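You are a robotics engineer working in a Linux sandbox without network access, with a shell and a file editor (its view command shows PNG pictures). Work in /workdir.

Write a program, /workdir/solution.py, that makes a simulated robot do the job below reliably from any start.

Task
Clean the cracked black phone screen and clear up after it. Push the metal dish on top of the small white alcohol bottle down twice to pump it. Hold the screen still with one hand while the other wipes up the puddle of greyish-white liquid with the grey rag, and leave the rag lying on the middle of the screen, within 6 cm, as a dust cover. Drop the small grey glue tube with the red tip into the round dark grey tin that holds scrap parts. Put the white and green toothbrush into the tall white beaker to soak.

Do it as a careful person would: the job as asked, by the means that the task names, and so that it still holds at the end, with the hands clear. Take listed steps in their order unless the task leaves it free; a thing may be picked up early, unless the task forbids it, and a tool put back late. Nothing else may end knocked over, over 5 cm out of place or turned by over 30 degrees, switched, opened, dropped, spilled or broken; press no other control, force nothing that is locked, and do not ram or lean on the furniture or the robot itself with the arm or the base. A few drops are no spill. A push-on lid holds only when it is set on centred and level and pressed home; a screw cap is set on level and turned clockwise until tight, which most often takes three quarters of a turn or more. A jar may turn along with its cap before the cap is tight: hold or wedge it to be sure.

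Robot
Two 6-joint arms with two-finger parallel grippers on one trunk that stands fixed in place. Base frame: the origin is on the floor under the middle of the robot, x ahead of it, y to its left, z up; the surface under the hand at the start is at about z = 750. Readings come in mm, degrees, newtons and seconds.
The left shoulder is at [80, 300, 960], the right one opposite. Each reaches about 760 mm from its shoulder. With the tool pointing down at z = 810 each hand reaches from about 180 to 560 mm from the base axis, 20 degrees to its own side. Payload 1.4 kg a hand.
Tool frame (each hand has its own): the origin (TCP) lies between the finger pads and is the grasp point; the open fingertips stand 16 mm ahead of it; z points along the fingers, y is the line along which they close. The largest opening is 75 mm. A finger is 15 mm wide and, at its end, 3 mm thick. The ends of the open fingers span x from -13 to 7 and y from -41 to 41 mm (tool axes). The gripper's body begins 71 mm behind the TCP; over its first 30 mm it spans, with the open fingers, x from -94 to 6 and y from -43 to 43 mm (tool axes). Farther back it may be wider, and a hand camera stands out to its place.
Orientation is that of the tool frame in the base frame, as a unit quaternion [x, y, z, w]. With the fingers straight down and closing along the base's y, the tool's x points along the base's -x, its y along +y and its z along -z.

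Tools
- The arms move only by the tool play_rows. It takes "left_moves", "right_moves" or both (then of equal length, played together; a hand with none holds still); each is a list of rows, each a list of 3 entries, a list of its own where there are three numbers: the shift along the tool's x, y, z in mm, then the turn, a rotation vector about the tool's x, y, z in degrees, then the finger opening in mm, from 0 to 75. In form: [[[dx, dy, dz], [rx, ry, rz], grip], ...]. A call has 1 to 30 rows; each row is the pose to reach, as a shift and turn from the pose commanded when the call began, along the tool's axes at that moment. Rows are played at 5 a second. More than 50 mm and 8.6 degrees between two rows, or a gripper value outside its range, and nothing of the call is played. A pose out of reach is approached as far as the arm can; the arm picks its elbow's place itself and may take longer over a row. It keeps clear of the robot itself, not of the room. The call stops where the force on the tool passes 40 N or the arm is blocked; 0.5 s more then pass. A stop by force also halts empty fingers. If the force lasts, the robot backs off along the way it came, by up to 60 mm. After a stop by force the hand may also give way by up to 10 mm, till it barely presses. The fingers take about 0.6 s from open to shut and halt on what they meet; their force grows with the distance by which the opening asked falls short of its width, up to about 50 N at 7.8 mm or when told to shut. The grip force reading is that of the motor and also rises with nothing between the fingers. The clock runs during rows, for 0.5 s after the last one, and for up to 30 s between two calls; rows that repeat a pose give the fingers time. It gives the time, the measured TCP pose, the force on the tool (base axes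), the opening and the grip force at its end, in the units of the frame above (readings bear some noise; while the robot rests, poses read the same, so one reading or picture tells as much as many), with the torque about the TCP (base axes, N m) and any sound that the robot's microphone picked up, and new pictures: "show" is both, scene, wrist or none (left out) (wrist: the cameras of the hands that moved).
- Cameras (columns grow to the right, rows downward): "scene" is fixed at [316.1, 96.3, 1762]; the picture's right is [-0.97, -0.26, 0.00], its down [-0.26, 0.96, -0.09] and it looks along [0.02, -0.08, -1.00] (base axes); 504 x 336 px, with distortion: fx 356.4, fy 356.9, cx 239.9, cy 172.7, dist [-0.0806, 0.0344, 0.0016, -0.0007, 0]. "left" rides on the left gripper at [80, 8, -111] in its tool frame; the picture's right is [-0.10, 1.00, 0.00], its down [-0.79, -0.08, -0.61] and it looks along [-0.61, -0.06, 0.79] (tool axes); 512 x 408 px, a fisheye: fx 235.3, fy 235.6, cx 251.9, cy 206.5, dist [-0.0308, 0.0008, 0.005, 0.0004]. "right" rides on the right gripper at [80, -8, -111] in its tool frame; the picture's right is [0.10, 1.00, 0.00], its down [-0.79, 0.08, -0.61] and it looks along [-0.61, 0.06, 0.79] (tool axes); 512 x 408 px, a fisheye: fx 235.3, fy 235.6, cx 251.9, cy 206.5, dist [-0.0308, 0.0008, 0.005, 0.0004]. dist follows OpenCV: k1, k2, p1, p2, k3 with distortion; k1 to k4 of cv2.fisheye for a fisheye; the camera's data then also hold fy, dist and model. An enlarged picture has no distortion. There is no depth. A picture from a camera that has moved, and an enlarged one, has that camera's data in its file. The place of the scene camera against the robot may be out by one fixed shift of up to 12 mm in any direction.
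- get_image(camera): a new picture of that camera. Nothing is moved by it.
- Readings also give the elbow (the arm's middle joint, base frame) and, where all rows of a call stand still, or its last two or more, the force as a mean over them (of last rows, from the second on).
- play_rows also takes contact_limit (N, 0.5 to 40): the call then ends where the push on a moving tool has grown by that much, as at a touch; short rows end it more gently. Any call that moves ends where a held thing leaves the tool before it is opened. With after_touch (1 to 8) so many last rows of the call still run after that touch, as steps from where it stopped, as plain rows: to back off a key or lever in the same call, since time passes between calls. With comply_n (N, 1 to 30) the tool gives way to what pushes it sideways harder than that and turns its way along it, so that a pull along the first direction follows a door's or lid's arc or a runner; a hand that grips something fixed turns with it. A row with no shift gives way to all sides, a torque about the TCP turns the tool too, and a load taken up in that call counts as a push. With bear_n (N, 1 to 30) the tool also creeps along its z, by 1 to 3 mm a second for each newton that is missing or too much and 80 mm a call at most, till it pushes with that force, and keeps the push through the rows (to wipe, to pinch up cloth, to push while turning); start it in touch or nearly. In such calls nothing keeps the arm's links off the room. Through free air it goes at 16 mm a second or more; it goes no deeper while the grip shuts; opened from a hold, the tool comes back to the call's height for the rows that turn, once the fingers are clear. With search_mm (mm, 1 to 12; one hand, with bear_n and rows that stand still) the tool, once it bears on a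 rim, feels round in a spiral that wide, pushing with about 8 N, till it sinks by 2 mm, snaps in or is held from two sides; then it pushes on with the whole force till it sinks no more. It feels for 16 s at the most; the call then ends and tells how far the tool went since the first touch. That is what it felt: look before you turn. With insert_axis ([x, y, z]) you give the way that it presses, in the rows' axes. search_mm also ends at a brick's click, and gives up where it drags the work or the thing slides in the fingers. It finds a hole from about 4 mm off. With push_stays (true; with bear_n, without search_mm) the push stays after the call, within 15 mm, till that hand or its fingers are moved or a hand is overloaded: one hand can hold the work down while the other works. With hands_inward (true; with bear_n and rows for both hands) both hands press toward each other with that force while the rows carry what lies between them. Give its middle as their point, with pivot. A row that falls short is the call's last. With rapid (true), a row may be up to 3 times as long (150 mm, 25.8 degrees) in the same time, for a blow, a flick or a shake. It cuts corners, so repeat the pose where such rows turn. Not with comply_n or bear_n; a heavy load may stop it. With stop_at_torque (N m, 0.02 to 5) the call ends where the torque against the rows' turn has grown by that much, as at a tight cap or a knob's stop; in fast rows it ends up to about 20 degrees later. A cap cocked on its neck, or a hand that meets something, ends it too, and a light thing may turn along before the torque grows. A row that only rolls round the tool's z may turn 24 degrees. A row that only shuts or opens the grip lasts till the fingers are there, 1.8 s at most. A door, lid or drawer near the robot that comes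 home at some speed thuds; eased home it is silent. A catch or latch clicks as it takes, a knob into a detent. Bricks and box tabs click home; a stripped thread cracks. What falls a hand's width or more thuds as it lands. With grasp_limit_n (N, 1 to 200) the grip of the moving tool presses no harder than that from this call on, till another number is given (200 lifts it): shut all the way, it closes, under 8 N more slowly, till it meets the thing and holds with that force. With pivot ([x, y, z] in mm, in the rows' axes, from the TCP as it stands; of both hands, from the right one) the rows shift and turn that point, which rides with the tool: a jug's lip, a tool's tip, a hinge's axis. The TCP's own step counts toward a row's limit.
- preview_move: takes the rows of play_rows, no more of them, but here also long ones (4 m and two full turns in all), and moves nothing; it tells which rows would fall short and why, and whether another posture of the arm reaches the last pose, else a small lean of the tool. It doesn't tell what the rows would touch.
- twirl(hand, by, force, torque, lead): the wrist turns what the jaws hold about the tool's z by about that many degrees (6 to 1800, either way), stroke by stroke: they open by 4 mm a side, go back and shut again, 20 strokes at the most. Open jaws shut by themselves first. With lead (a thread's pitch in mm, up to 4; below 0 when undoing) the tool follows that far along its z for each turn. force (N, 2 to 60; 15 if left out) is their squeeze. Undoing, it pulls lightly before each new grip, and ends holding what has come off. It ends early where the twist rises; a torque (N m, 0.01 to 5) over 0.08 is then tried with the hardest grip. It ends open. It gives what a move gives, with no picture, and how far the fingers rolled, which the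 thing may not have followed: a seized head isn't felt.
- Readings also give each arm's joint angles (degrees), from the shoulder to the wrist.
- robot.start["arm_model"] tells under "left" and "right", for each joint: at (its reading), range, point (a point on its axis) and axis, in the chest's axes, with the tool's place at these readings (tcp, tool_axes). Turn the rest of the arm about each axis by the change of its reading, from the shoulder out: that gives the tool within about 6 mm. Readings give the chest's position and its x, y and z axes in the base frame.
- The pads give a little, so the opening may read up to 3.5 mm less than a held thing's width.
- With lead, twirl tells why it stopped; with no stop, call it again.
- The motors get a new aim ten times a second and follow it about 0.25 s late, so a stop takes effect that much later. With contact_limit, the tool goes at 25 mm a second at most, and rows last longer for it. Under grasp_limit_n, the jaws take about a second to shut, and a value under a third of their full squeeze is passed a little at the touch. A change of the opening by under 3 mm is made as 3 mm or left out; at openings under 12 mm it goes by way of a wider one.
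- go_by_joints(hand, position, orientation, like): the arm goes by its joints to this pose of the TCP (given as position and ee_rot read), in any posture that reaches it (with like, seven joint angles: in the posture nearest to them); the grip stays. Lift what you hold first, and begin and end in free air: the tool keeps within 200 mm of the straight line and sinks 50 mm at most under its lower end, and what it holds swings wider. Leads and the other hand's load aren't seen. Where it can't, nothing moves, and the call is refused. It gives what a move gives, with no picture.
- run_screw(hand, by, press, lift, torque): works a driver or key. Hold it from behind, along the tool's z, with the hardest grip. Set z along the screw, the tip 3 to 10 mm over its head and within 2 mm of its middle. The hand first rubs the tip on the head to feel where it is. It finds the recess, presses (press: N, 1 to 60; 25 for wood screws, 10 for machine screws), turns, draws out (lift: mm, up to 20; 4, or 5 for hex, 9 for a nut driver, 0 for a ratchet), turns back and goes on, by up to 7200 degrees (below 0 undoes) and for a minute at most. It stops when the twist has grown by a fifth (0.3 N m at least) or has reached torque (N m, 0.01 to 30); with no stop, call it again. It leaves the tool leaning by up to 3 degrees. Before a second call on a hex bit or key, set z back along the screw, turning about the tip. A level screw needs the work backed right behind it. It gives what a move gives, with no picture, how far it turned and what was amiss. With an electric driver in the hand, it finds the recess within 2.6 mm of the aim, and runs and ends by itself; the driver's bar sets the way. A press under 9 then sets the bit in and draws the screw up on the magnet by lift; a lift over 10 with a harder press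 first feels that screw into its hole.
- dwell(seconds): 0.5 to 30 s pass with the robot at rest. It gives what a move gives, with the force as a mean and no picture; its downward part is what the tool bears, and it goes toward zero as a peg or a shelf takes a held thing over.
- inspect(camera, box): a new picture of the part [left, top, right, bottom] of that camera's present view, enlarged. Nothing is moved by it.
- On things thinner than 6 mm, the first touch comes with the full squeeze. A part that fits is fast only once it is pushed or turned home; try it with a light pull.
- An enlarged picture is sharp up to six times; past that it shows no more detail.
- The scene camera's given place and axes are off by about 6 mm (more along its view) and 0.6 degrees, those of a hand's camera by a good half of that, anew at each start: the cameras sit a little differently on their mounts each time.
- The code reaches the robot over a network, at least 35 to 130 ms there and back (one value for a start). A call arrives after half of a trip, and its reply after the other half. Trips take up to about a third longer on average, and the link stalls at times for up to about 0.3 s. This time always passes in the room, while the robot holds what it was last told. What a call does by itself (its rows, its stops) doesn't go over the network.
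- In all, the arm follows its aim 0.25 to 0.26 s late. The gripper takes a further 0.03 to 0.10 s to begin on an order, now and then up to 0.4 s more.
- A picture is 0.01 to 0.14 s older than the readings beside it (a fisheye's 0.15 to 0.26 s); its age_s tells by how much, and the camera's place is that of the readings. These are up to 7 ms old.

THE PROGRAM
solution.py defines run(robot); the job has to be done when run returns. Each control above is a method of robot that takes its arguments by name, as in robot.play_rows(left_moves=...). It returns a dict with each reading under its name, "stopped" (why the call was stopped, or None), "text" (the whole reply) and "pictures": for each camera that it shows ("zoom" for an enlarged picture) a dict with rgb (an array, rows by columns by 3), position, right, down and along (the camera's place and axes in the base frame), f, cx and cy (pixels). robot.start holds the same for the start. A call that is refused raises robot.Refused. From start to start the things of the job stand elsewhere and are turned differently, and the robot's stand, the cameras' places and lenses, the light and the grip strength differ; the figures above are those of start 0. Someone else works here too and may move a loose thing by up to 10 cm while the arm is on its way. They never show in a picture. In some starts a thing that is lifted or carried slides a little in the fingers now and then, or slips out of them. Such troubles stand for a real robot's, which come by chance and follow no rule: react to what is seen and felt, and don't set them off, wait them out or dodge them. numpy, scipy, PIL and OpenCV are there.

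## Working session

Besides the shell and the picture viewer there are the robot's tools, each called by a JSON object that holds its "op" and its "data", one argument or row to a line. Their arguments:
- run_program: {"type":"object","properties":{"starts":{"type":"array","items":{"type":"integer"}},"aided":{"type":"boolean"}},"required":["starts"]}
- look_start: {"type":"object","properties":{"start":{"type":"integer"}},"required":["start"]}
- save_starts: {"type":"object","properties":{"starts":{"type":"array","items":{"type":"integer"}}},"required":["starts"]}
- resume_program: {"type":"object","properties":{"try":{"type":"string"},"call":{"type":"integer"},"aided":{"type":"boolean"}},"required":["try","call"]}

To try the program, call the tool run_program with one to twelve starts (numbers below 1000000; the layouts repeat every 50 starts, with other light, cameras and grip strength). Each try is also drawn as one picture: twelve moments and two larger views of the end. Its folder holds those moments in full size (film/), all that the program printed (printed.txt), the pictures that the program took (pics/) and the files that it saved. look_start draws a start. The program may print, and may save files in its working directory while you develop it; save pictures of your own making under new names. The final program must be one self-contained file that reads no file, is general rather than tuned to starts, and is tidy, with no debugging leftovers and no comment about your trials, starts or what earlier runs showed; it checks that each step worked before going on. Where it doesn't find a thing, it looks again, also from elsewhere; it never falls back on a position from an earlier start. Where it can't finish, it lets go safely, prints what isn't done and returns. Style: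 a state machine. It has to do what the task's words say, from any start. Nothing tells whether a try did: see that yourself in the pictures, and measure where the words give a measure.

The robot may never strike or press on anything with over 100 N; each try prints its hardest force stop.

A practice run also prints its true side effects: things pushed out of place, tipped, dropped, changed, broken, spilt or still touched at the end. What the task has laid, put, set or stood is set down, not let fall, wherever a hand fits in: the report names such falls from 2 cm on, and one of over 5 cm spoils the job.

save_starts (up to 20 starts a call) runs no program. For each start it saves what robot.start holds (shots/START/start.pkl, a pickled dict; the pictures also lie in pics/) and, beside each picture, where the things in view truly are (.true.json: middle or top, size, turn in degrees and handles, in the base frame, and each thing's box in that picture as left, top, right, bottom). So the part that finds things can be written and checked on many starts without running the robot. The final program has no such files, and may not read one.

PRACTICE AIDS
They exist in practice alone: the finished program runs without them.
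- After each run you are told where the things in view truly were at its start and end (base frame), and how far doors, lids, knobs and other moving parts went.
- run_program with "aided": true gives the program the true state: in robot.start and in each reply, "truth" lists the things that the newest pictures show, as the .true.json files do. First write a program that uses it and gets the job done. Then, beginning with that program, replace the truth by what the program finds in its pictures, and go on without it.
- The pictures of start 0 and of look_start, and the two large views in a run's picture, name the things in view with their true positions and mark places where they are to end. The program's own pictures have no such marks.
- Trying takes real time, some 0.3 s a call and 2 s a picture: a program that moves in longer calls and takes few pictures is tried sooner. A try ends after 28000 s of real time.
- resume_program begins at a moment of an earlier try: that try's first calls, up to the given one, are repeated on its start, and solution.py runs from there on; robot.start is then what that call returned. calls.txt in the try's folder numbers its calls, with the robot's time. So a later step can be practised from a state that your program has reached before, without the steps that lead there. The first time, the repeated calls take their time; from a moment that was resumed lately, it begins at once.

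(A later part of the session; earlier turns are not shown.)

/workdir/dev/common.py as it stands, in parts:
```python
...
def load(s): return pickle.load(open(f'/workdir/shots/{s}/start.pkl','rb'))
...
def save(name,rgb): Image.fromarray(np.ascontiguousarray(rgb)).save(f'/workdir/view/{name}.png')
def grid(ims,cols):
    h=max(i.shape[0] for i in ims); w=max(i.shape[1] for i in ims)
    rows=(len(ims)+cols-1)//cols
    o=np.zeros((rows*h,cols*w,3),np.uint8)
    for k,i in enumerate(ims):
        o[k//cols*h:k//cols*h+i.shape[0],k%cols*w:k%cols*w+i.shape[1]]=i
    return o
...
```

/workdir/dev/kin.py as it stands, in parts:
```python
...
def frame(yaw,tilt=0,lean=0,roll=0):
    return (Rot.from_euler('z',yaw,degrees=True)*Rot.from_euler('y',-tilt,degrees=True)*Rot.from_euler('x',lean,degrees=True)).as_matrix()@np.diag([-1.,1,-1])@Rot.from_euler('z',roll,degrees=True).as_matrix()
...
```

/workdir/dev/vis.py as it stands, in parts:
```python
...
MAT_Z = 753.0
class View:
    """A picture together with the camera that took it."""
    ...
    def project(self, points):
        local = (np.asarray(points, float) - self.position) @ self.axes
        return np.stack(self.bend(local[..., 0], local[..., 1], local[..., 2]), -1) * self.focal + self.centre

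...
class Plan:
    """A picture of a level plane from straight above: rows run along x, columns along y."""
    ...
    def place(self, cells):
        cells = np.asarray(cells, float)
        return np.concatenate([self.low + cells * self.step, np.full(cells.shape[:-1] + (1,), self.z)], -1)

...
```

View /workdir/view/g1.png

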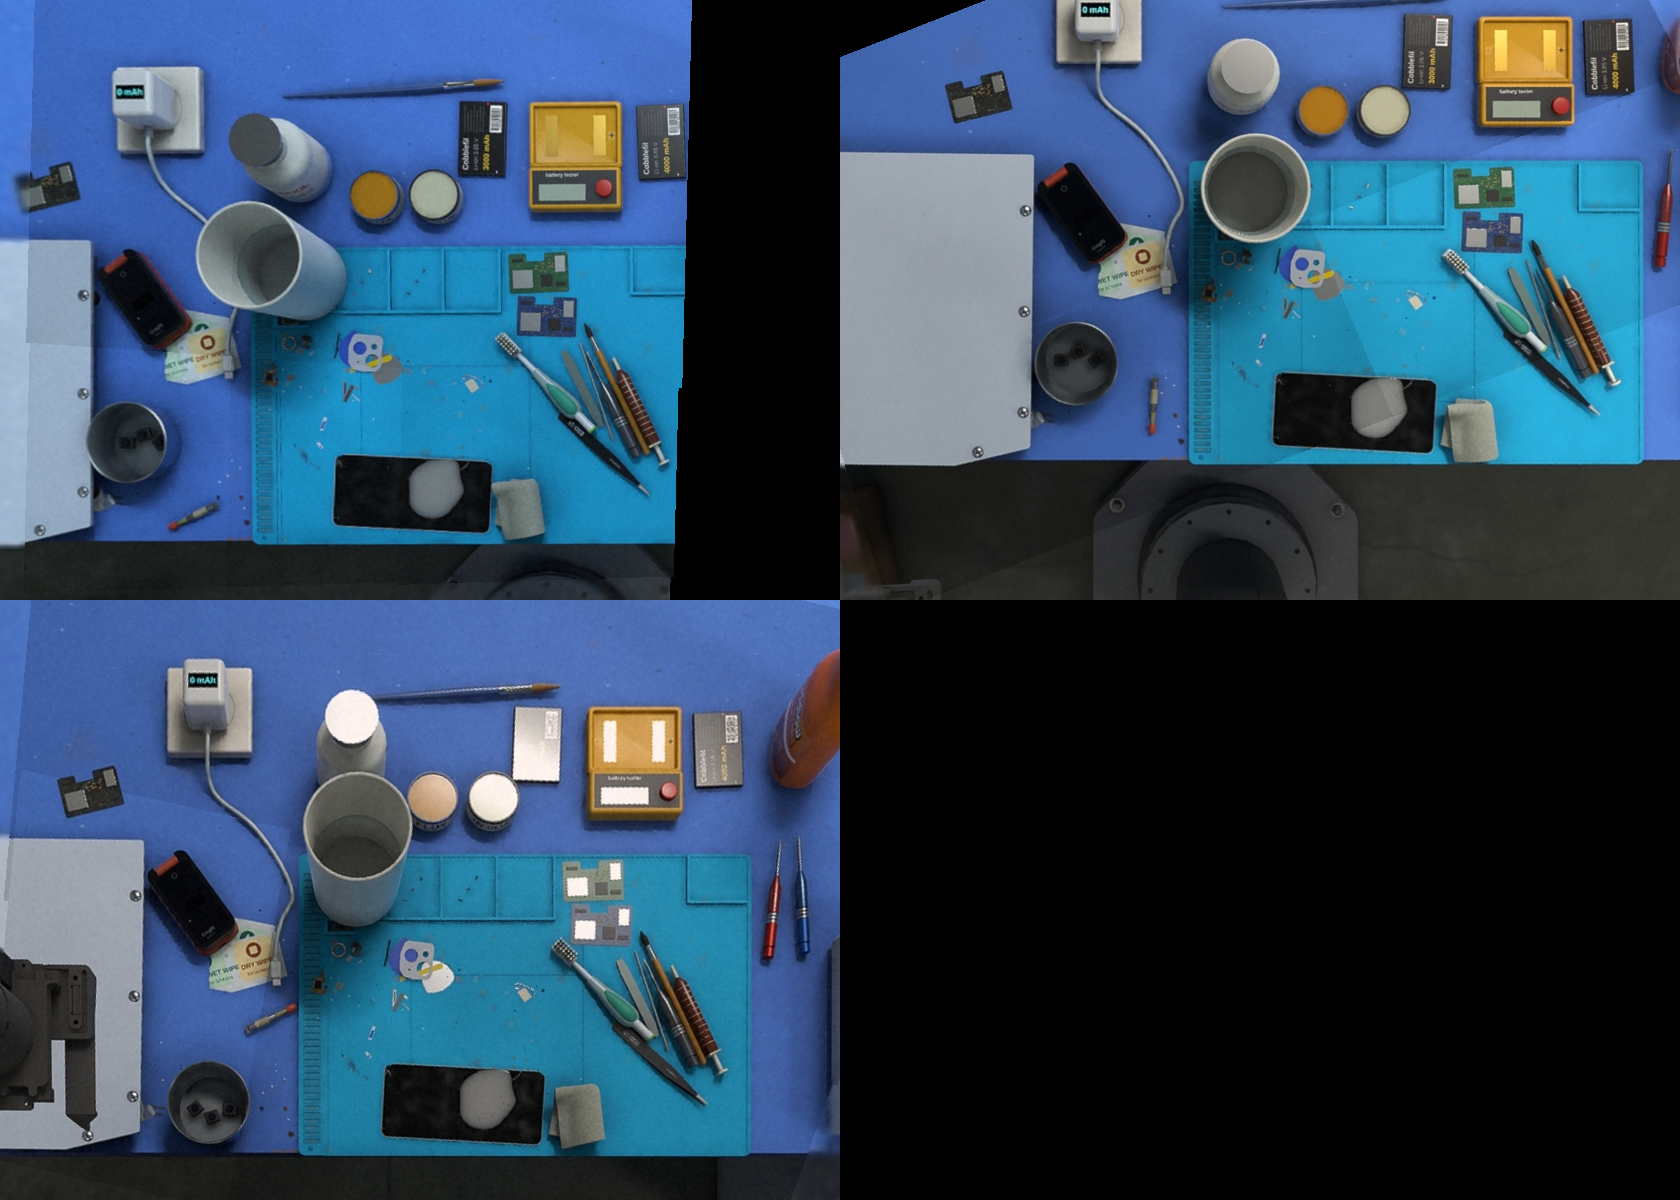

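View /workdir/view/g2.png

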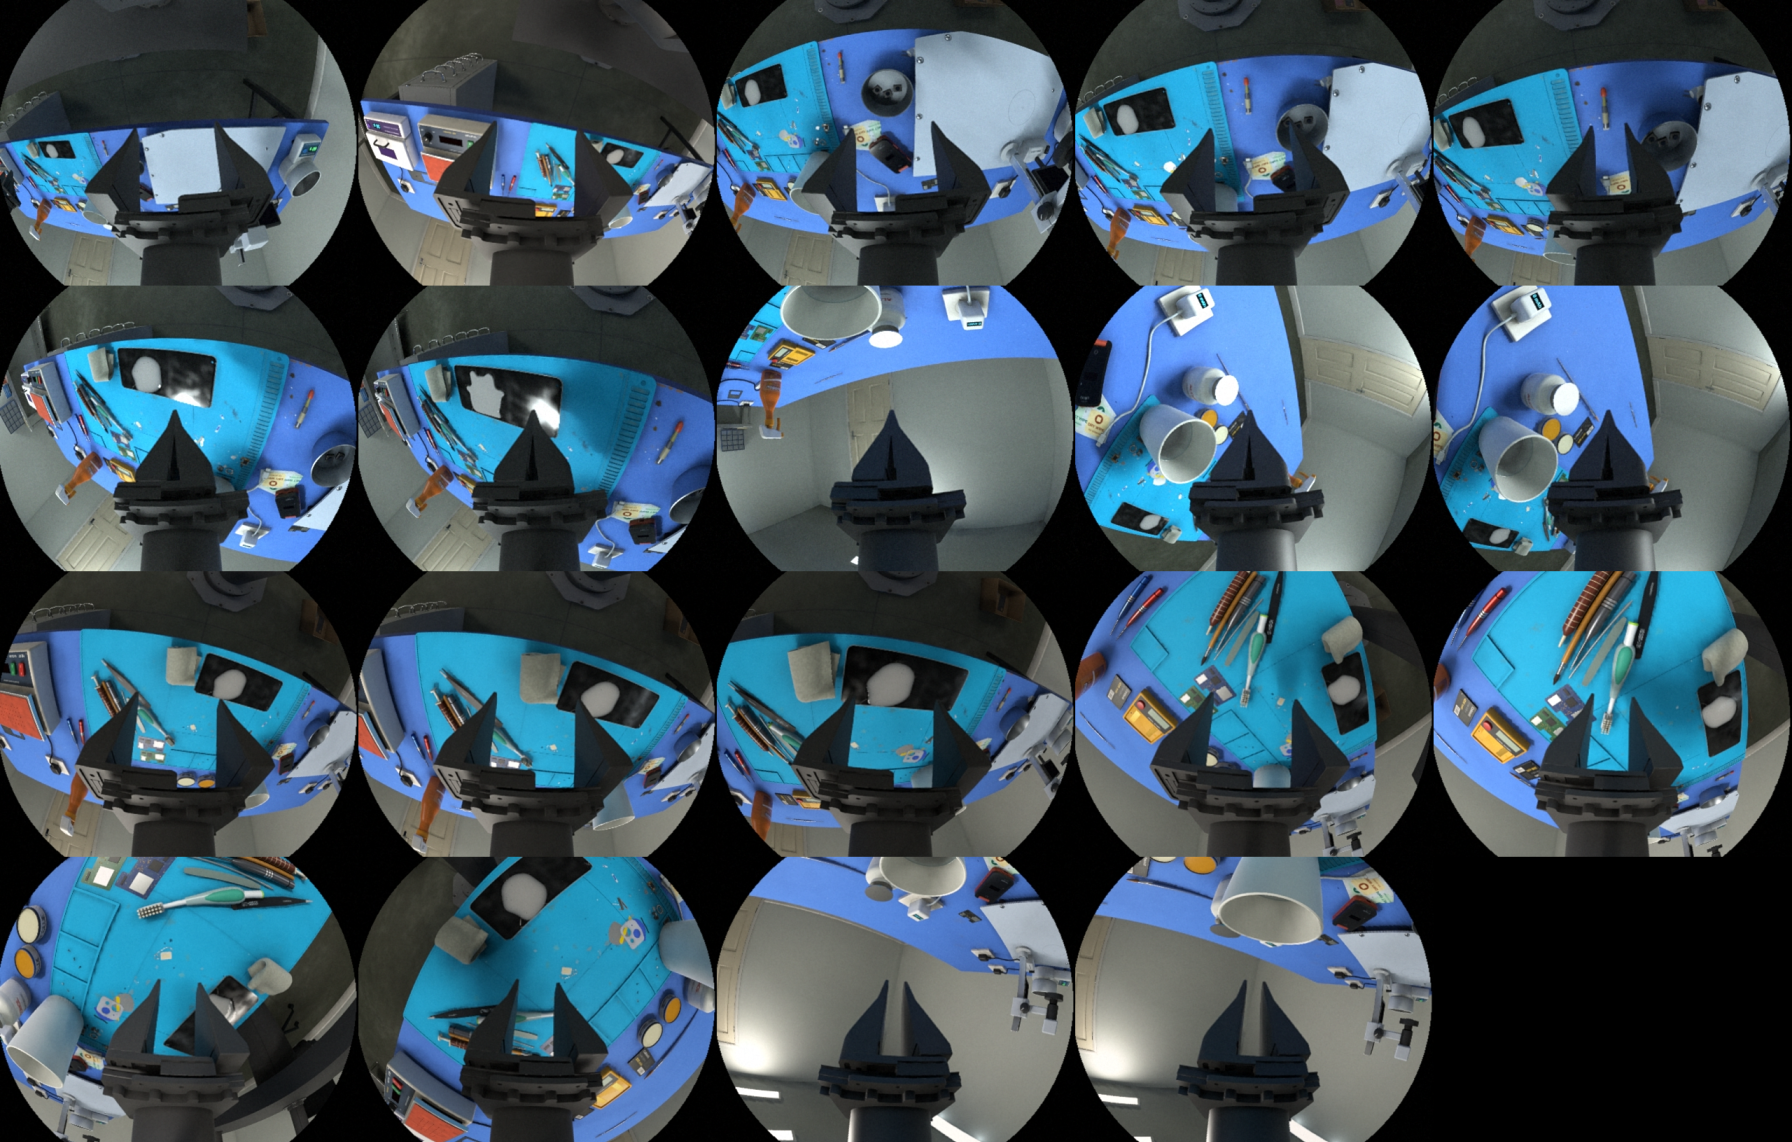

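```bash
cd /workdir/dev; cat >> vis.py <<'E'


def turn(vector):
    return Rotation.from_rotvec(vector, degrees=True).as_matrix()


def finger_corners(opening, side):
    """Corners of one wedge-shaped finger in the tool frame."""
    corners = [(7, 0, 16), (7, 3, 16), (-8, 0, 16), (-8, 3, 16), (7, 9, -20), (7, 28, -55), (7, 0, -75),
               (7, 28, -75), (-57, 0, -39), (-90, 0, -58), (-90, 28, -58)]
    return np.array([(x, side * (y + opening / 2), z) for x, y, z in corners], float)


def mask_gripper(view, position, axes, opening):
    """Marks the hand's own fingers and body, and the fisheye's dark corners, as unusable."""
    for side in (-1, 1):
        pixels = view.project(position + finger_corners(opening, side) @ axes.T)
        cv2.fillConvexPoly(view.usable, cv2.convexHull(pixels.astype(np.int32)), 0)
    body = np.array([(x, y, z) for x in (8, -94) for y in (-50, 50) for z in (-66, -200)], float)
    cv2.fillConvexPoly(view.usable, cv2.convexHull(view.project(position + body @ axes.T).astype(np.int32)), 0)
    rows, columns = np.indices(view.usable.shape)
    view.usable[np.hypot(columns - view.centre[0], rows - view.centre[1]) > 1.04 * view.focal[0]] = 0
    view.usable = cv2.erode(view.usable, np.ones((11, 11), np.uint8))


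def texture(rgb, blur):
    """Log colours, which a change of exposure or colour cast only shifts."""
    return cv2.GaussianBlur(np.log(rgb.astype(np.float32) + 25), (0, 0), blur)


def match_patches(chart, view, half, reach, spacing):
    """Finds patches of the chart again in the view; gives chart points, matched points and their sharpness."""
    plan = Plan([view], chart.low, chart.high, chart.z, chart.step)
    sight = plan.points - view.position
    plan.seen &= -sight[..., 2] > 0.33 * np.linalg.norm(sight, axis=-1)
    image = texture(plan.rgb, 1.0)
    size = 2 * half + 1
    whole = cv2.erode(plan.seen.astype(np.uint8), np.ones((size, size), np.uint8), borderValue=0) > 0
    found = []
    for i, j in chart.landmarks(half, spacing):
        top, left = max(i - half - reach, 0), max(j - half - reach, 0)
        window = image[top:i + half + reach + 1, left:j + half + reach + 1]
        allowed = whole[top + half:top + window.shape[0] - half, left + half:left + window.shape[1] - half]
        if allowed.mean() < 0.4:
            continue
        score = cv2.matchTemplate(window, chart.texture[i - half:i + half + 1, j - half:j + half + 1],
                                  cv2.TM_CCOEFF_NORMED)
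        a, b = np.unravel_index(np.argmax(np.where(allowed, score, -1)), score.shape)
        if score[a, b] < 0.6 or not (0 < a < score.shape[0] - 1 and 0 < b < score.shape[1] - 1):
            continue
        s = score[a - 1:a + 2, b - 1:b + 2].astype(float)
        cross = (s[0, 2] + s[2, 0] - s[0, 0] - s[2, 2]) / 4
        curve = np.array([[2 * s[1, 1] - s[0, 1] - s[2, 1], cross], [cross, 2 * s[1, 1] - s[1, 0] - s[1, 2]]])
        strength, ways = np.linalg.eigh(curve)
        if strength[0] <= 1e-4:
            continue
        nudge = np.linalg.solve(curve, [(s[2, 1] - s[0, 1]) / 2, (s[1, 2] - s[1, 0]) / 2])
        if np.abs(nudge).max() > 1.5:
            continue
        weight = ways * np.sqrt(strength / strength[1]) @ ways.T
        found.append(((i, j), np.array([top + half + a, left + half + b]) + nudge, weight))
    if not found:
        return np.zeros((0, 3)), np.zeros((0, 3)), np.zeros((0, 2, 2))
    cells, matches, weights = map(np.array, zip(*found))
    return chart.surface(cells), plan.place(matches), weights


class Chart(Plan):
    def __init__(self, views, low, high, step):
        super().__init__(views, low, high, MAT_Z, step)
        self.high = high
        self.eye = views[0]
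        self.texture = texture(self.rgb, 1.0)
        self.flat = self.seen.copy()
        self.known = {}

    def surface(self, cells):
        points = self.place(cells)
        return points

    def landmarks(self, half, spacing):
        if (half, spacing) not in self.known:
            size = 2 * half + 1
            corner = sum(cv2.cornerMinEigenVal(self.texture[..., c], max(3, half), 3) for c in range(3))
            corner *= cv2.erode(self.flat.astype(np.uint8), np.ones((size, size), np.uint8), borderValue=0)
            cells = []
            for i in range(0, corner.shape[0] - spacing, spacing):
                for j in range(0, corner.shape[1] - spacing, spacing):
                    block = corner[i:i + spacing, j:j + spacing]
                    a, b = np.unravel_index(np.argmax(block), block.shape)
                    if block[a, b] > 1e-4:
                        cells.append((i + a, j + b))
            self.known[half, spacing] = cells
        return self.known[half, spacing]


def register(charts, view, pivot, verbose=False):
    """Corrects the view's pose so that it agrees with the charts; gives the number of agreeing patches."""
    position, axes = view.position.copy(), view.axes.copy()
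    spread = np.array([12, 12, 12, 4, 4, 4.0])
    change = np.zeros(6)

    def posed(change):
        rotation = turn(change[3:])
        return pivot + change[:3] + rotation @ (position - pivot), rotation @ axes

    for chart, half, reach, spacing, scales in ((charts[0], 8, 20, 8, (20, 10, 5)), (charts[0], 7, 6, 7, (4, 2)),
                                                (charts[1], 10, 5, 14, (2, 1))):
        points, matches, weights = match_patches(chart, view, half, reach, spacing)
        if len(points) < 8:
            return 0, change
        rays = (matches - view.position) @ view.axes
        trust = np.clip(-(matches - view.position)[:, 2] * 200 / np.sum(rays ** 2, 1), 0.15, 1)

        def misses(change):
            eye, looking = posed(change)
            ray = rays @ looking.T
            hit = eye + ray * ((points[:, 2] - eye[2]) / np.minimum(ray[:, 2], -1))[:, None]
            return np.einsum("nij,nj->ni", weights, (hit - points)[:, :2]) * trust[:, None]

        for scale in scales:
            for _ in range(5):
                miss = misses(change)
                keep = 1 / (1 + np.sum(miss ** 2, 1) / (scale / 2) ** 2) / (scale / 2)
                slope = np.stack([((misses(change + d) - miss) * keep[:, None]).ravel() for d in np.eye(6) * 0.1], 1) * 10
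                normal = slope.T @ slope + np.diag(spread ** -2.0)
                change = change - np.linalg.solve(normal, slope.T @ (miss * keep[:, None]).ravel() + change / spread ** 2)
        view.position, view.axes = posed(change)
        good = np.linalg.norm(misses(change), axis=1) < scales[-1] * 0.8
        if verbose: print('   ', len(points), good.sum(), change.round(1))
    return (good.sum(), len(points), np.sqrt(np.diag(np.linalg.inv(normal))).round(1)), change
E
cat > a5.py <<'E'
from common import *
from vis import *
import time,sys
np.set_printoptions(suppress=True,linewidth=200)
for s in [5,9,22]:
    L=pickle.load(open(f'../runs/005_start{s}/log.pkl','rb'))
    V=[View(list(r['pictures'].values())[0]) for t,h,l,r in L if t in('scene','tile')]
    C=[Chart(V,(200,-420),(860,420),st) for st in (2.5,1.25)]
    print(s); ims=[]
    for t,h,l,r in L:
        if not h or t=='park': continue
        v=View(r['pictures'][h]); p=np.array(l[h+'_position']); R=Rotation.from_quat(l[h+'_ee_rot']).as_matrix()
        mask_gripper(v,p,R,l[h+'_gripper_width'])
        t0=time.time(); n,ch=register(C,v,p)
        print(h[0],t.ljust(6),p.round(),ch.round(1),'tool',(R.T@ch[3:]).round(1),n,round(time.time()-t0,2))
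        P=Plan([v],(200,-420),(860,420),753,1.25)
        o=np.where(P.seen[...,None],np.dstack([P.rgb[...,1],C[1].rgb[...,1],C[1].rgb[...,1]]),C[1].rgb//3); ims.append(o[::-1,::-1])
    if s==9: save('g1',grid([ims[i] for i in (2,4,6,9,12,16)],3))
E
python3 a5.py
```

```text
5
l tin    [347. 290. 902.] [  6.9 -10.4  -0.   -0.6   2.4   2.2] tool [ 0.5  2.4 -2.2] (np.int64(263), 320, array([0.4, 0.4, 0.6, 0.1, 0.1, 0.1])) 1.41
l tube   [277. 238. 849.] [11.  -2.5  5.   0.8  4.7  2.3] tool [ 3.9  2.8 -2.3] (np.int64(40), 85, array([0.5, 1. , 1.2, 0.4, 0.2, 0.1])) 0.77
l tube   [277. 237. 820.] [ 7.9  7.6 -8.9 -3.5  2.6  2.1] tool [ 3.9 -2.  -2.1] (np.int64(31), 47, array([0.6, 1.3, 3.7, 1.2, 0.6, 0.2])) 0.64
l screen [301.  77. 833.] [13.   2.5 -4.2  1.3  3.3  1.4] tool [-1.4  2.2 -2.8] (np.int64(151), 201, array([0.2, 0.2, 0.3, 0.1, 0.1, 0.1])) 0.9
l screen [300.  70. 794.] [13.8  2.9 -3.6  1.4  2.8  1.3] tool [-1.4  1.8 -2.5] (np.int64(86), 121, array([0.2, 0.2, 0.3, 0.1, 0.2, 0.1])) 0.56
l dish   [562. 153. 988.] [  2.3  -3.5 -14.8  -0.4   3.5   1.2] tool [-0.2  3.3 -1.8] (np.int64(55), 66, array([2.5, 1.7, 1.3, 0.3, 0.5, 0.3])) 0.85
l dish   [568. 156. 972.] [  6.1  -1.3 -16.3  -0.    3.5   0.6] tool [ 3.3 -0.1 -1.2] (np.int64(93), 132, array([1.1, 1.1, 0.6, 0.4, 0.3, 0.1])) 0.94
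l dish   [589. 146. 944.] [  4.9  -1.  -15.5  -0.1   3.1   0.5] tool [ 2.9 -0.1 -1.1] (np.int64(53), 75, array([0.8, 0.9, 0.6, 0.3, 0.2, 0.1])) 0.78
r rag    [ 276. -101.  882.] [ 2.4  3.2 -6.6 -0.3 -4.7  4.6] tool [ 0.4 -4.7 -4.6] (np.int64(165), 202, array([0.4, 0.4, 0.6, 0.1, 0.1, 0.1])) 0.98
r rag    [288. -95. 825.] [ 2.9  3.7 -4.3 -0.6 -4.8  4.8] tool [ 0.5 -4.7 -4.9] (np.int64(129), 159, array([0.3, 0.3, 0.5, 0.1, 0.2, 0.1])) 0.74
r screen [296. -17. 815.] [ 1.9  2.3 -3.2 -0.8 -5.4  4. ] tool [ 0.8 -4.3 -5.2] (np.int64(101), 134, array([0.3, 0.3, 0.3, 0.1, 0.2, 0.1])) 0.73
r brush  [ 408. -120.  853.] [ 1.3  1.4 -0.8 -1.4 -3.9  5.1] tool [ 3.7 -1.7 -5.1] (np.int64(194), 252, array([0.3, 0.2, 0.3, 0.1, 0.1, 0. ])) 0.96
r brush  [ 411. -123.  801.] [ 1.3  0.9 -0.5 -1.2 -4.   5.1] tool [ 3.6 -1.9 -5.1] (np.int64(153), 202, array([0.2, 0.2, 0.2, 0.1, 0.1, 0.1])) 0.8
r brush  [385. -49. 816.] [ 7.2 -0.7  1.1 -1.3 -4.   4.8] tool [ 3.4  2.7 -4.7] (np.int64(135), 179, array([0.3, 0.2, 0.2, 0.2, 0.2, 0.1])) 0.79
r brush  [388. -84. 831.] [ 2.2  6.2 -4.3 -1.4 -5.2  5. ] tool [-1.9 -3.9 -6. ] (np.int64(160), 214, array([0.2, 0.2, 0.3, 0.1, 0.1, 0.1])) 0.98
r beaker [ 513.  117. 1009.] [-2.   3.1 -1.6 -3.5 -4.4  2.1] tool [ 1.5 -0.9 -5.8] (np.int64(49), 59, array([4.2, 3. , 3.5, 0.6, 0.7, 0.7])) 0.63
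r beaker [518. 124. 947.] [ 19.3  19.1 -20.1  -3.2   1.5   1.7] tool [-0.7  3.3 -2. ] (np.int64(31), 45, array([1.7, 1.5, 1.2, 0.4, 0.3, 0.5])) 0.74
9
l tin    [448. 187. 903.] [-12.7  -0.6  10.6   1.7   1.3   2.6] tool [-1.7  1.3 -2.6] (np.int64(348), 416, array([0.4, 0.3, 0.4, 0.1, 0.1, 0.1])) 1.43
l tube   [406. 108. 854.] [-12.8   0.2  10.7   2.4   0.7   2.4] tool [-2.3  0.8 -2.4] (np.int64(240), 269, array([0.3, 0.2, 0.3, 0.1, 0.1, 0.1])) 1.04
l tube   [404. 111. 813.] [-13.4  -0.7  10.3   2.4   0.8   2.3] tool [-2.3  1.  -2.3] (np.int64(190), 212, array([0.3, 0.2, 0.6, 0.1, 0.1, 0.1])) 0.78
l screen [405. -25. 843.] [-11.3   4.2   2.7   2.7   1.9   2.6] tool [-2.8  0.4 -3.1] (np.int64(204), 256, array([0.2, 0.2, 0.3, 0. , 0.1, 0.1])) 1.15
l screen [395. -28. 791.] [-10.2   4.5   3.4   3.    2.1   2.6] tool [-3.   0.5 -3.2] (np.int64(88), 131, array([0.2, 0.3, 0.4, 0.1, 0.2, 0.1])) 0.61
l dish   [665.  50. 981.] [-11.6   0.6  -9.   -0.2   2.8   1.4] tool [-0.4  2.6 -1.8] (np.int64(77), 89, array([1.9, 1.2, 0.8, 0.1, 0.3, 0.2])) 0.61
l dish   [667.  58. 962.] [-9.6  7.2 -3.5  0.3  2.6  2.4] tool [ 2.5  1.5 -2. ] (np.int64(157), 201, array([0.8, 0.9, 0.4, 0.3, 0.2, 0.1])) 0.76
l dish   [695.  45. 958.] [-9.2  6.7 -3.3  0.1  2.6  2.3] tool [ 2.5  1.4 -1.9] (np.int64(115), 153, array([0.5, 0.6, 0.5, 0.2, 0.1, 0.1])) 0.67
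r rag    [ 381. -199.  884.] [-11.8 -13.7   3.1  -1.1  -0.5   5.9] tool [ 1.2 -0.5 -5.9] (np.int64(184), 231, array([0.4, 0.3, 0.4, 0.1, 0.2, 0.1])) 1.15
r rag    [ 388. -198.  823.] [-11.4 -12.5   2.3  -1.4  -0.8   6. ] tool [ 1.4 -0.7 -6. ] (np.int64(105), 152, array([0.3, 0.3, 0.4, 0.1, 0.2, 0.1])) 0.8
r screen [ 392. -116.  817.] [-11.1 -14.8  -0.5  -1.3  -2.2   5.8] tool [ 1.4 -0.7 -6.1] (np.int64(122), 180, array([0.2, 0.3, 0.4, 0.1, 0.2, 0.1])) 0.9
r brush  [ 507. -218.  853.] [-4.4 -8.8  4.3 -1.4  0.1  6.3] tool [ 0.8  1.1 -6.3] (np.int64(189), 291, array([0.3, 0.3, 0.2, 0.1, 0.1, 0. ])) 1.21
r brush  [ 510. -225.  802.] [-4.3 -9.1  3.6 -1.4  0.2  6.3] tool [ 0.9  1.1 -6.3] (np.int64(133), 214, array([0.3, 0.2, 0.2, 0.1, 0.1, 0.1])) 0.93
r brush  [ 484. -146.  817.] [-1.4 -5.1  3.  -0.9  0.1  6. ] tool [-0.4  1.  -6. ] (np.int64(87), 156, array([0.4, 0.3, 0.3, 0.2, 0.2, 0.1])) 0.9
r brush  [ 487. -185.  823.] [-14.6  -6.8   1.4  -0.2  -1.5   6.1] tool [ 0.9 -1.  -6.1] (np.int64(159), 220, array([0.2, 0.2, 0.2, 0.1, 0.1, 0.1])) 0.95
r beaker [ 614.   19. 1010.] [-8.5 -4.8  3.1 -4.5 -1.4  4.8] tool [-1.4  1.  -6.5] (np.int64(10), 13, array([7.3, 4.9, 8.5, 1. , 1.6, 0.9])) 0.47
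r beaker [616.  22. 938.] [ 6.5 -6.3  1.2  0.3 -1.2 -3.3] tool [ 2.9 -1.2  1.6] 0 0.56
22
l tin    [284. 215. 904.] [ -4.8 -12.1   3.    0.   -3.1   0.5] tool [-0.  -3.1 -0.5] (np.int64(320), 361, array([0.3, 0.3, 0.4, 0.1, 0.1, 0. ])) 1.38
l tube   [386. 152. 850.] [-6.5 -9.4  3.2 -0.4 -2.4  0.5] tool [-1.9 -1.4 -0.5] (np.int64(144), 227, array([0.3, 0.4, 0.4, 0.2, 0.1, 0.1])) 0.87
l tube   [386. 152. 817.] [-6.6 -9.8  4.   0.1 -2.2  0.4] tool [-2.  -0.9 -0.4] (np.int64(95), 158, array([0.2, 0.3, 0.3, 0.2, 0.1, 0.1])) 0.85
l screen [302.  26. 834.] [ -5.  -10.    5.2   0.1  -2.5   0.6] tool [-0.1 -2.5  0.7] (np.int64(185), 205, array([0.2, 0.2, 0.3, 0.1, 0.1, 0.1])) 0.99
l screen [300.  19. 796.] [-4.7 -9.5  5.4  0.1 -2.7  0.6] tool [-0.1 -2.6  0.9] (np.int64(98), 118, array([0.2, 0.3, 0.3, 0.1, 0.2, 0.1])) 0.55
l dish   [562. 100. 985.] [-3.2 -4.8 -5.2 -2.9  0.4  0.8] tool [ 0.9 -0.6 -2.8] (np.int64(29), 41, array([4.2, 2.7, 1.6, 0.3, 0.7, 0.4])) 1.02
l dish   [569. 108. 976.] [-10.6  -4.5   6.3  -0.2  -1.5   0.6] tool [-1.5  0.7 -0.1] (np.int64(133), 176, array([0.8, 0.9, 0.4, 0.2, 0.2, 0.1])) 1.03
l dish   [592.  96. 945.] [-10.1  -4.9   5.9   0.1  -1.4   0.6] tool [-1.2  0.9  0.1] (np.int64(78), 107, array([0.8, 0.9, 0.4, 0.3, 0.2, 0.1])) 0.79
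r rag    [ 281. -153.  883.] [-4.8 -5.8 -0.2  1.  -2.9  0.2] tool [-1.  -2.9 -0.3] (np.int64(244), 313, array([0.3, 0.4, 0.3, 0.1, 0.1, 0.1])) 1.23
r rag    [ 287. -146.  823.] [-5.1 -6.6 -1.   1.2 -3.1  0.2] tool [-1.2 -3.1 -0.2] (np.int64(170), 209, array([0.2, 0.3, 0.3, 0.1, 0.1, 0.1])) 0.85
r screen [294. -64. 817.] [-5.8 -5.7 -0.6  1.1 -3.1  0.1] tool [-1.1 -3.  -0.8] (np.int64(154), 202, array([0.2, 0.2, 0.3, 0.1, 0.1, 0.1])) 0.83
r brush  [ 409. -170.  849.] [-1.4 -8.6 -0.   0.9 -3.1  0.5] tool [ 1.5 -2.9 -0.6] (np.int64(198), 291, array([0.3, 0.3, 0.2, 0.1, 0.1, 0. ])) 1.13
r brush  [ 412. -173.  805.] [-1.3 -8.6 -0.   0.9 -3.1  0.5] tool [ 1.6 -2.8 -0.5] (np.int64(163), 220, array([0.3, 0.2, 0.2, 0.1, 0.1, 0.1])) 0.87
r brush  [ 386. -100.  819.] [ 1.  -2.7 -0.7  0.9 -3.5  0.1] tool [ 3.6  0.3 -0.1] (np.int64(71), 134, array([0.3, 0.3, 0.4, 0.2, 0.2, 0.1])) 0.76
r brush  [ 388. -134.  828.] [-6.3 -4.2 -0.6  0.1 -3.3  0.4] tool [-2.6 -1.6 -1.3] (np.int64(165), 225, array([0.2, 0.2, 0.2, 0.1, 0.1, 0.1])) 1.01
r beaker [ 514.   66. 1011.] [-3.   2.  -5.6 -0.2 -3.7 -0.2] tool [ 1.6 -2.8 -1.9] (np.int64(32), 45, array([3.8, 5. , 2.2, 0.6, 0.6, 0.7])) 0.69
r beaker [518.  75. 945.] [-5.6 10.5 10.5 -4.4 -1.6 -3. ] tool [ 5.   1.5 -2. ] (np.int64(37), 54, array([2.3, 2.4, 1.4, 0.4, 0.5, 0.4])) 0.77
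```

View /workdir/view/g1.png

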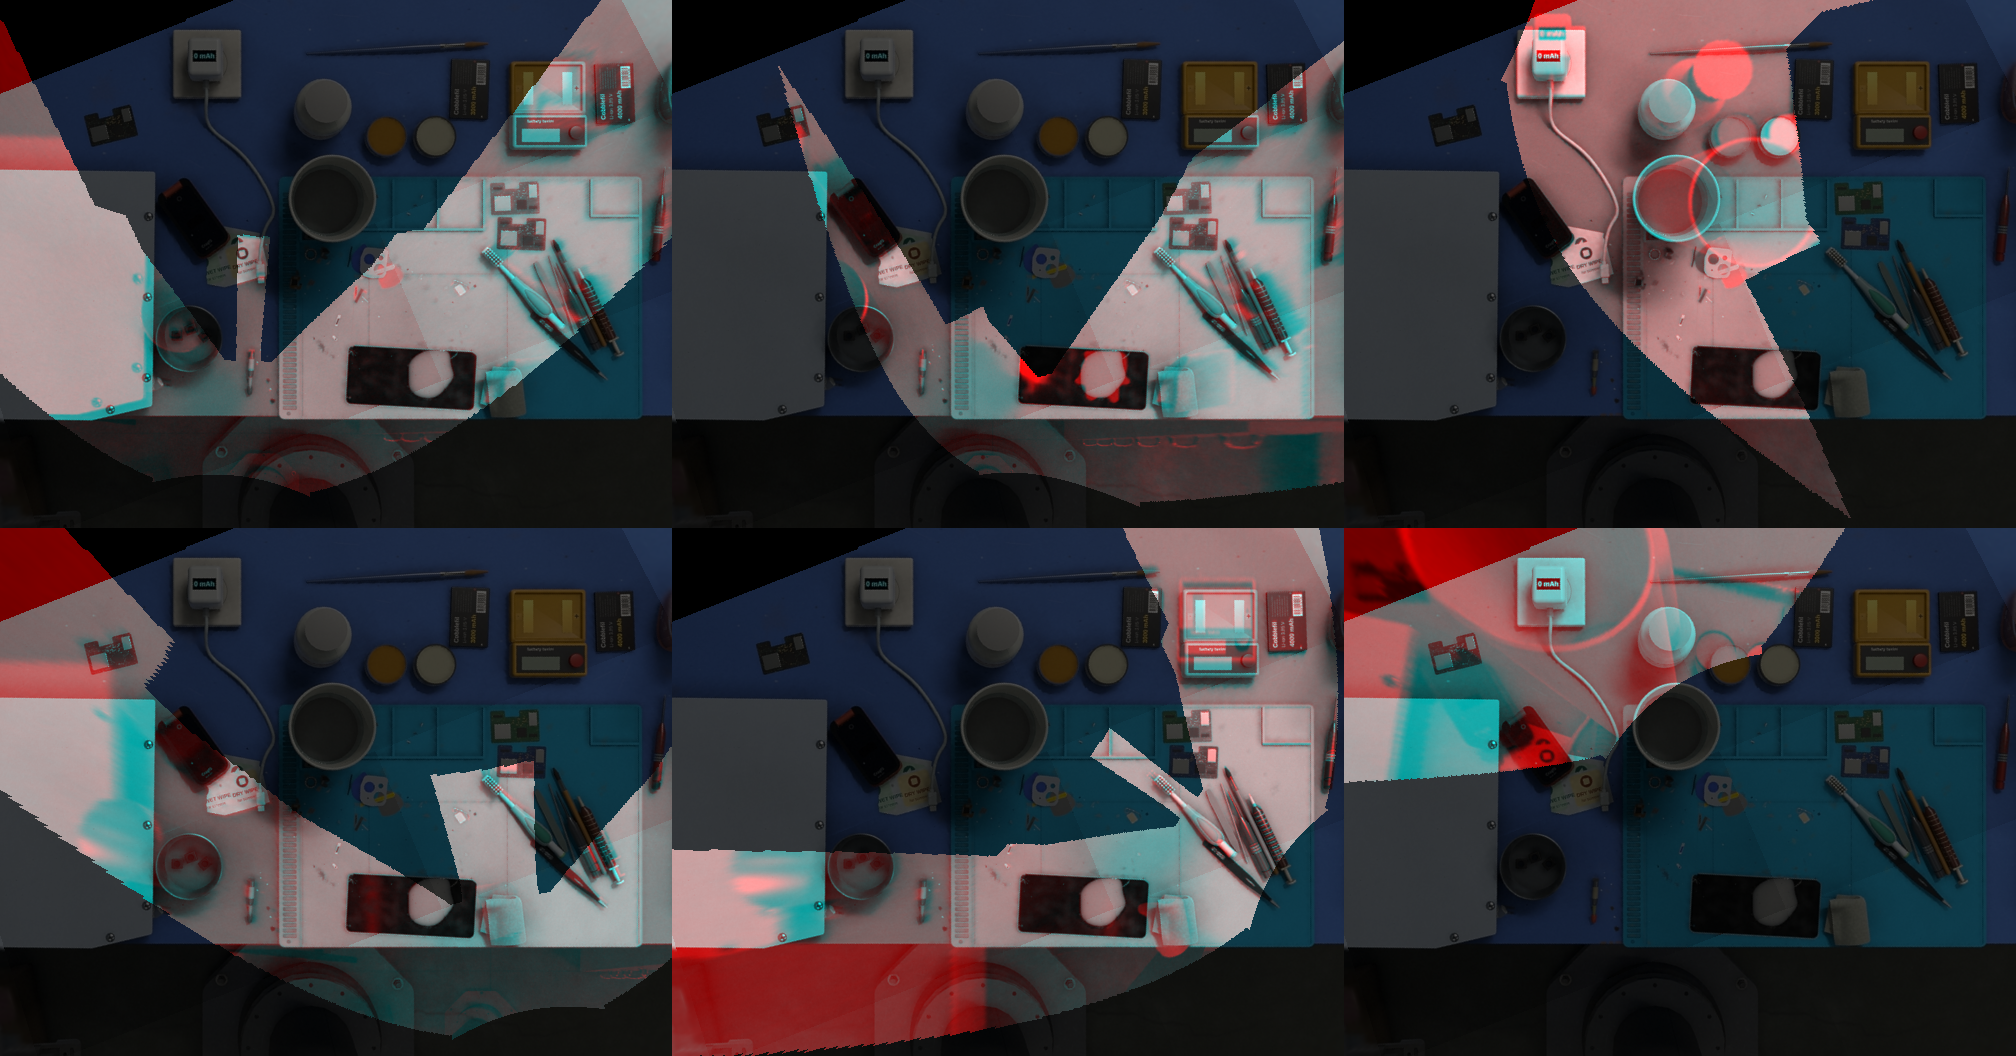

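```bash
cd /workdir/dev; cat > a6.py <<'E'
from common import *
from vis import *
np.set_printoptions(suppress=True,linewidth=200)
ims=[]
for s in range(6):
  for h in ['left','right']:
    st=load(s); v=View(st['pictures'][h]); p=np.array(st[h+'_position']); R=Rotation.from_quat(st[h+'_ee_rot']).as_matrix()
    print(s,h,(R.T@(v.position-p)).round(1),(R.T@v.axes)[:,2].round(3),v.focal,v.centre)
    im=cv2.resize(v.rgb,None,fx=3,fy=3,interpolation=cv2.INTER_CUBIC)
    for side in(-1,1):
        for q in v.project(p+finger_corners(75,side)@R.T): cv2.circle(im,tuple(((q+.5)*3).astype(int)),2,(255,0,0),-1)
    ims.append(im[450:900,300:1200])
save('g1',grid(ims[:6],2))
E
python3 a6.py
```

```text
0 left [  80.4    8.5 -110.2] [-0.61  -0.061  0.79 ] [235.3 235.6] [251.9 206.5]
0 right [  80.5   -9.5 -110.6] [-0.608  0.06   0.792] [235.3 235.6] [251.9 206.5]
1 left [  80.8    7.7 -110.7] [-0.607 -0.062  0.792] [235.3 235.6] [251.9 206.5]
1 right [  79.5   -7.4 -110.9] [-0.607  0.059  0.793] [235.3 235.6] [251.9 206.5]
2 left [  81.     7.3 -110.5] [-0.608 -0.061  0.792] [235.3 235.6] [251.9 206.5]
2 right [  79.9   -6.4 -110.7] [-0.609  0.058  0.791] [235.3 235.6] [251.9 206.5]
3 left [  80.6    8.5 -110.4] [-0.608 -0.06   0.792] [235.3 235.6] [251.9 206.5]
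3 right [  79.3   -8.9 -110.8] [-0.608  0.061  0.792] [235.3 235.6] [251.9 206.5]
4 left [  79.9    8.5 -110.4] [-0.609 -0.059  0.791] [235.3 235.6] [251.9 206.5]
4 right [  80.8   -9.7 -110.2] [-0.609  0.059  0.791] [235.3 235.6] [251.9 206.5]
5 left [  80.9    7.5 -110.1] [-0.61 -0.06  0.79] [235.3 235.6] [251.9 206.5]
5 right [  80.1   -6.6 -110.5] [-0.609  0.06   0.791] [235.3 235.6] [251.9 206.5]
```

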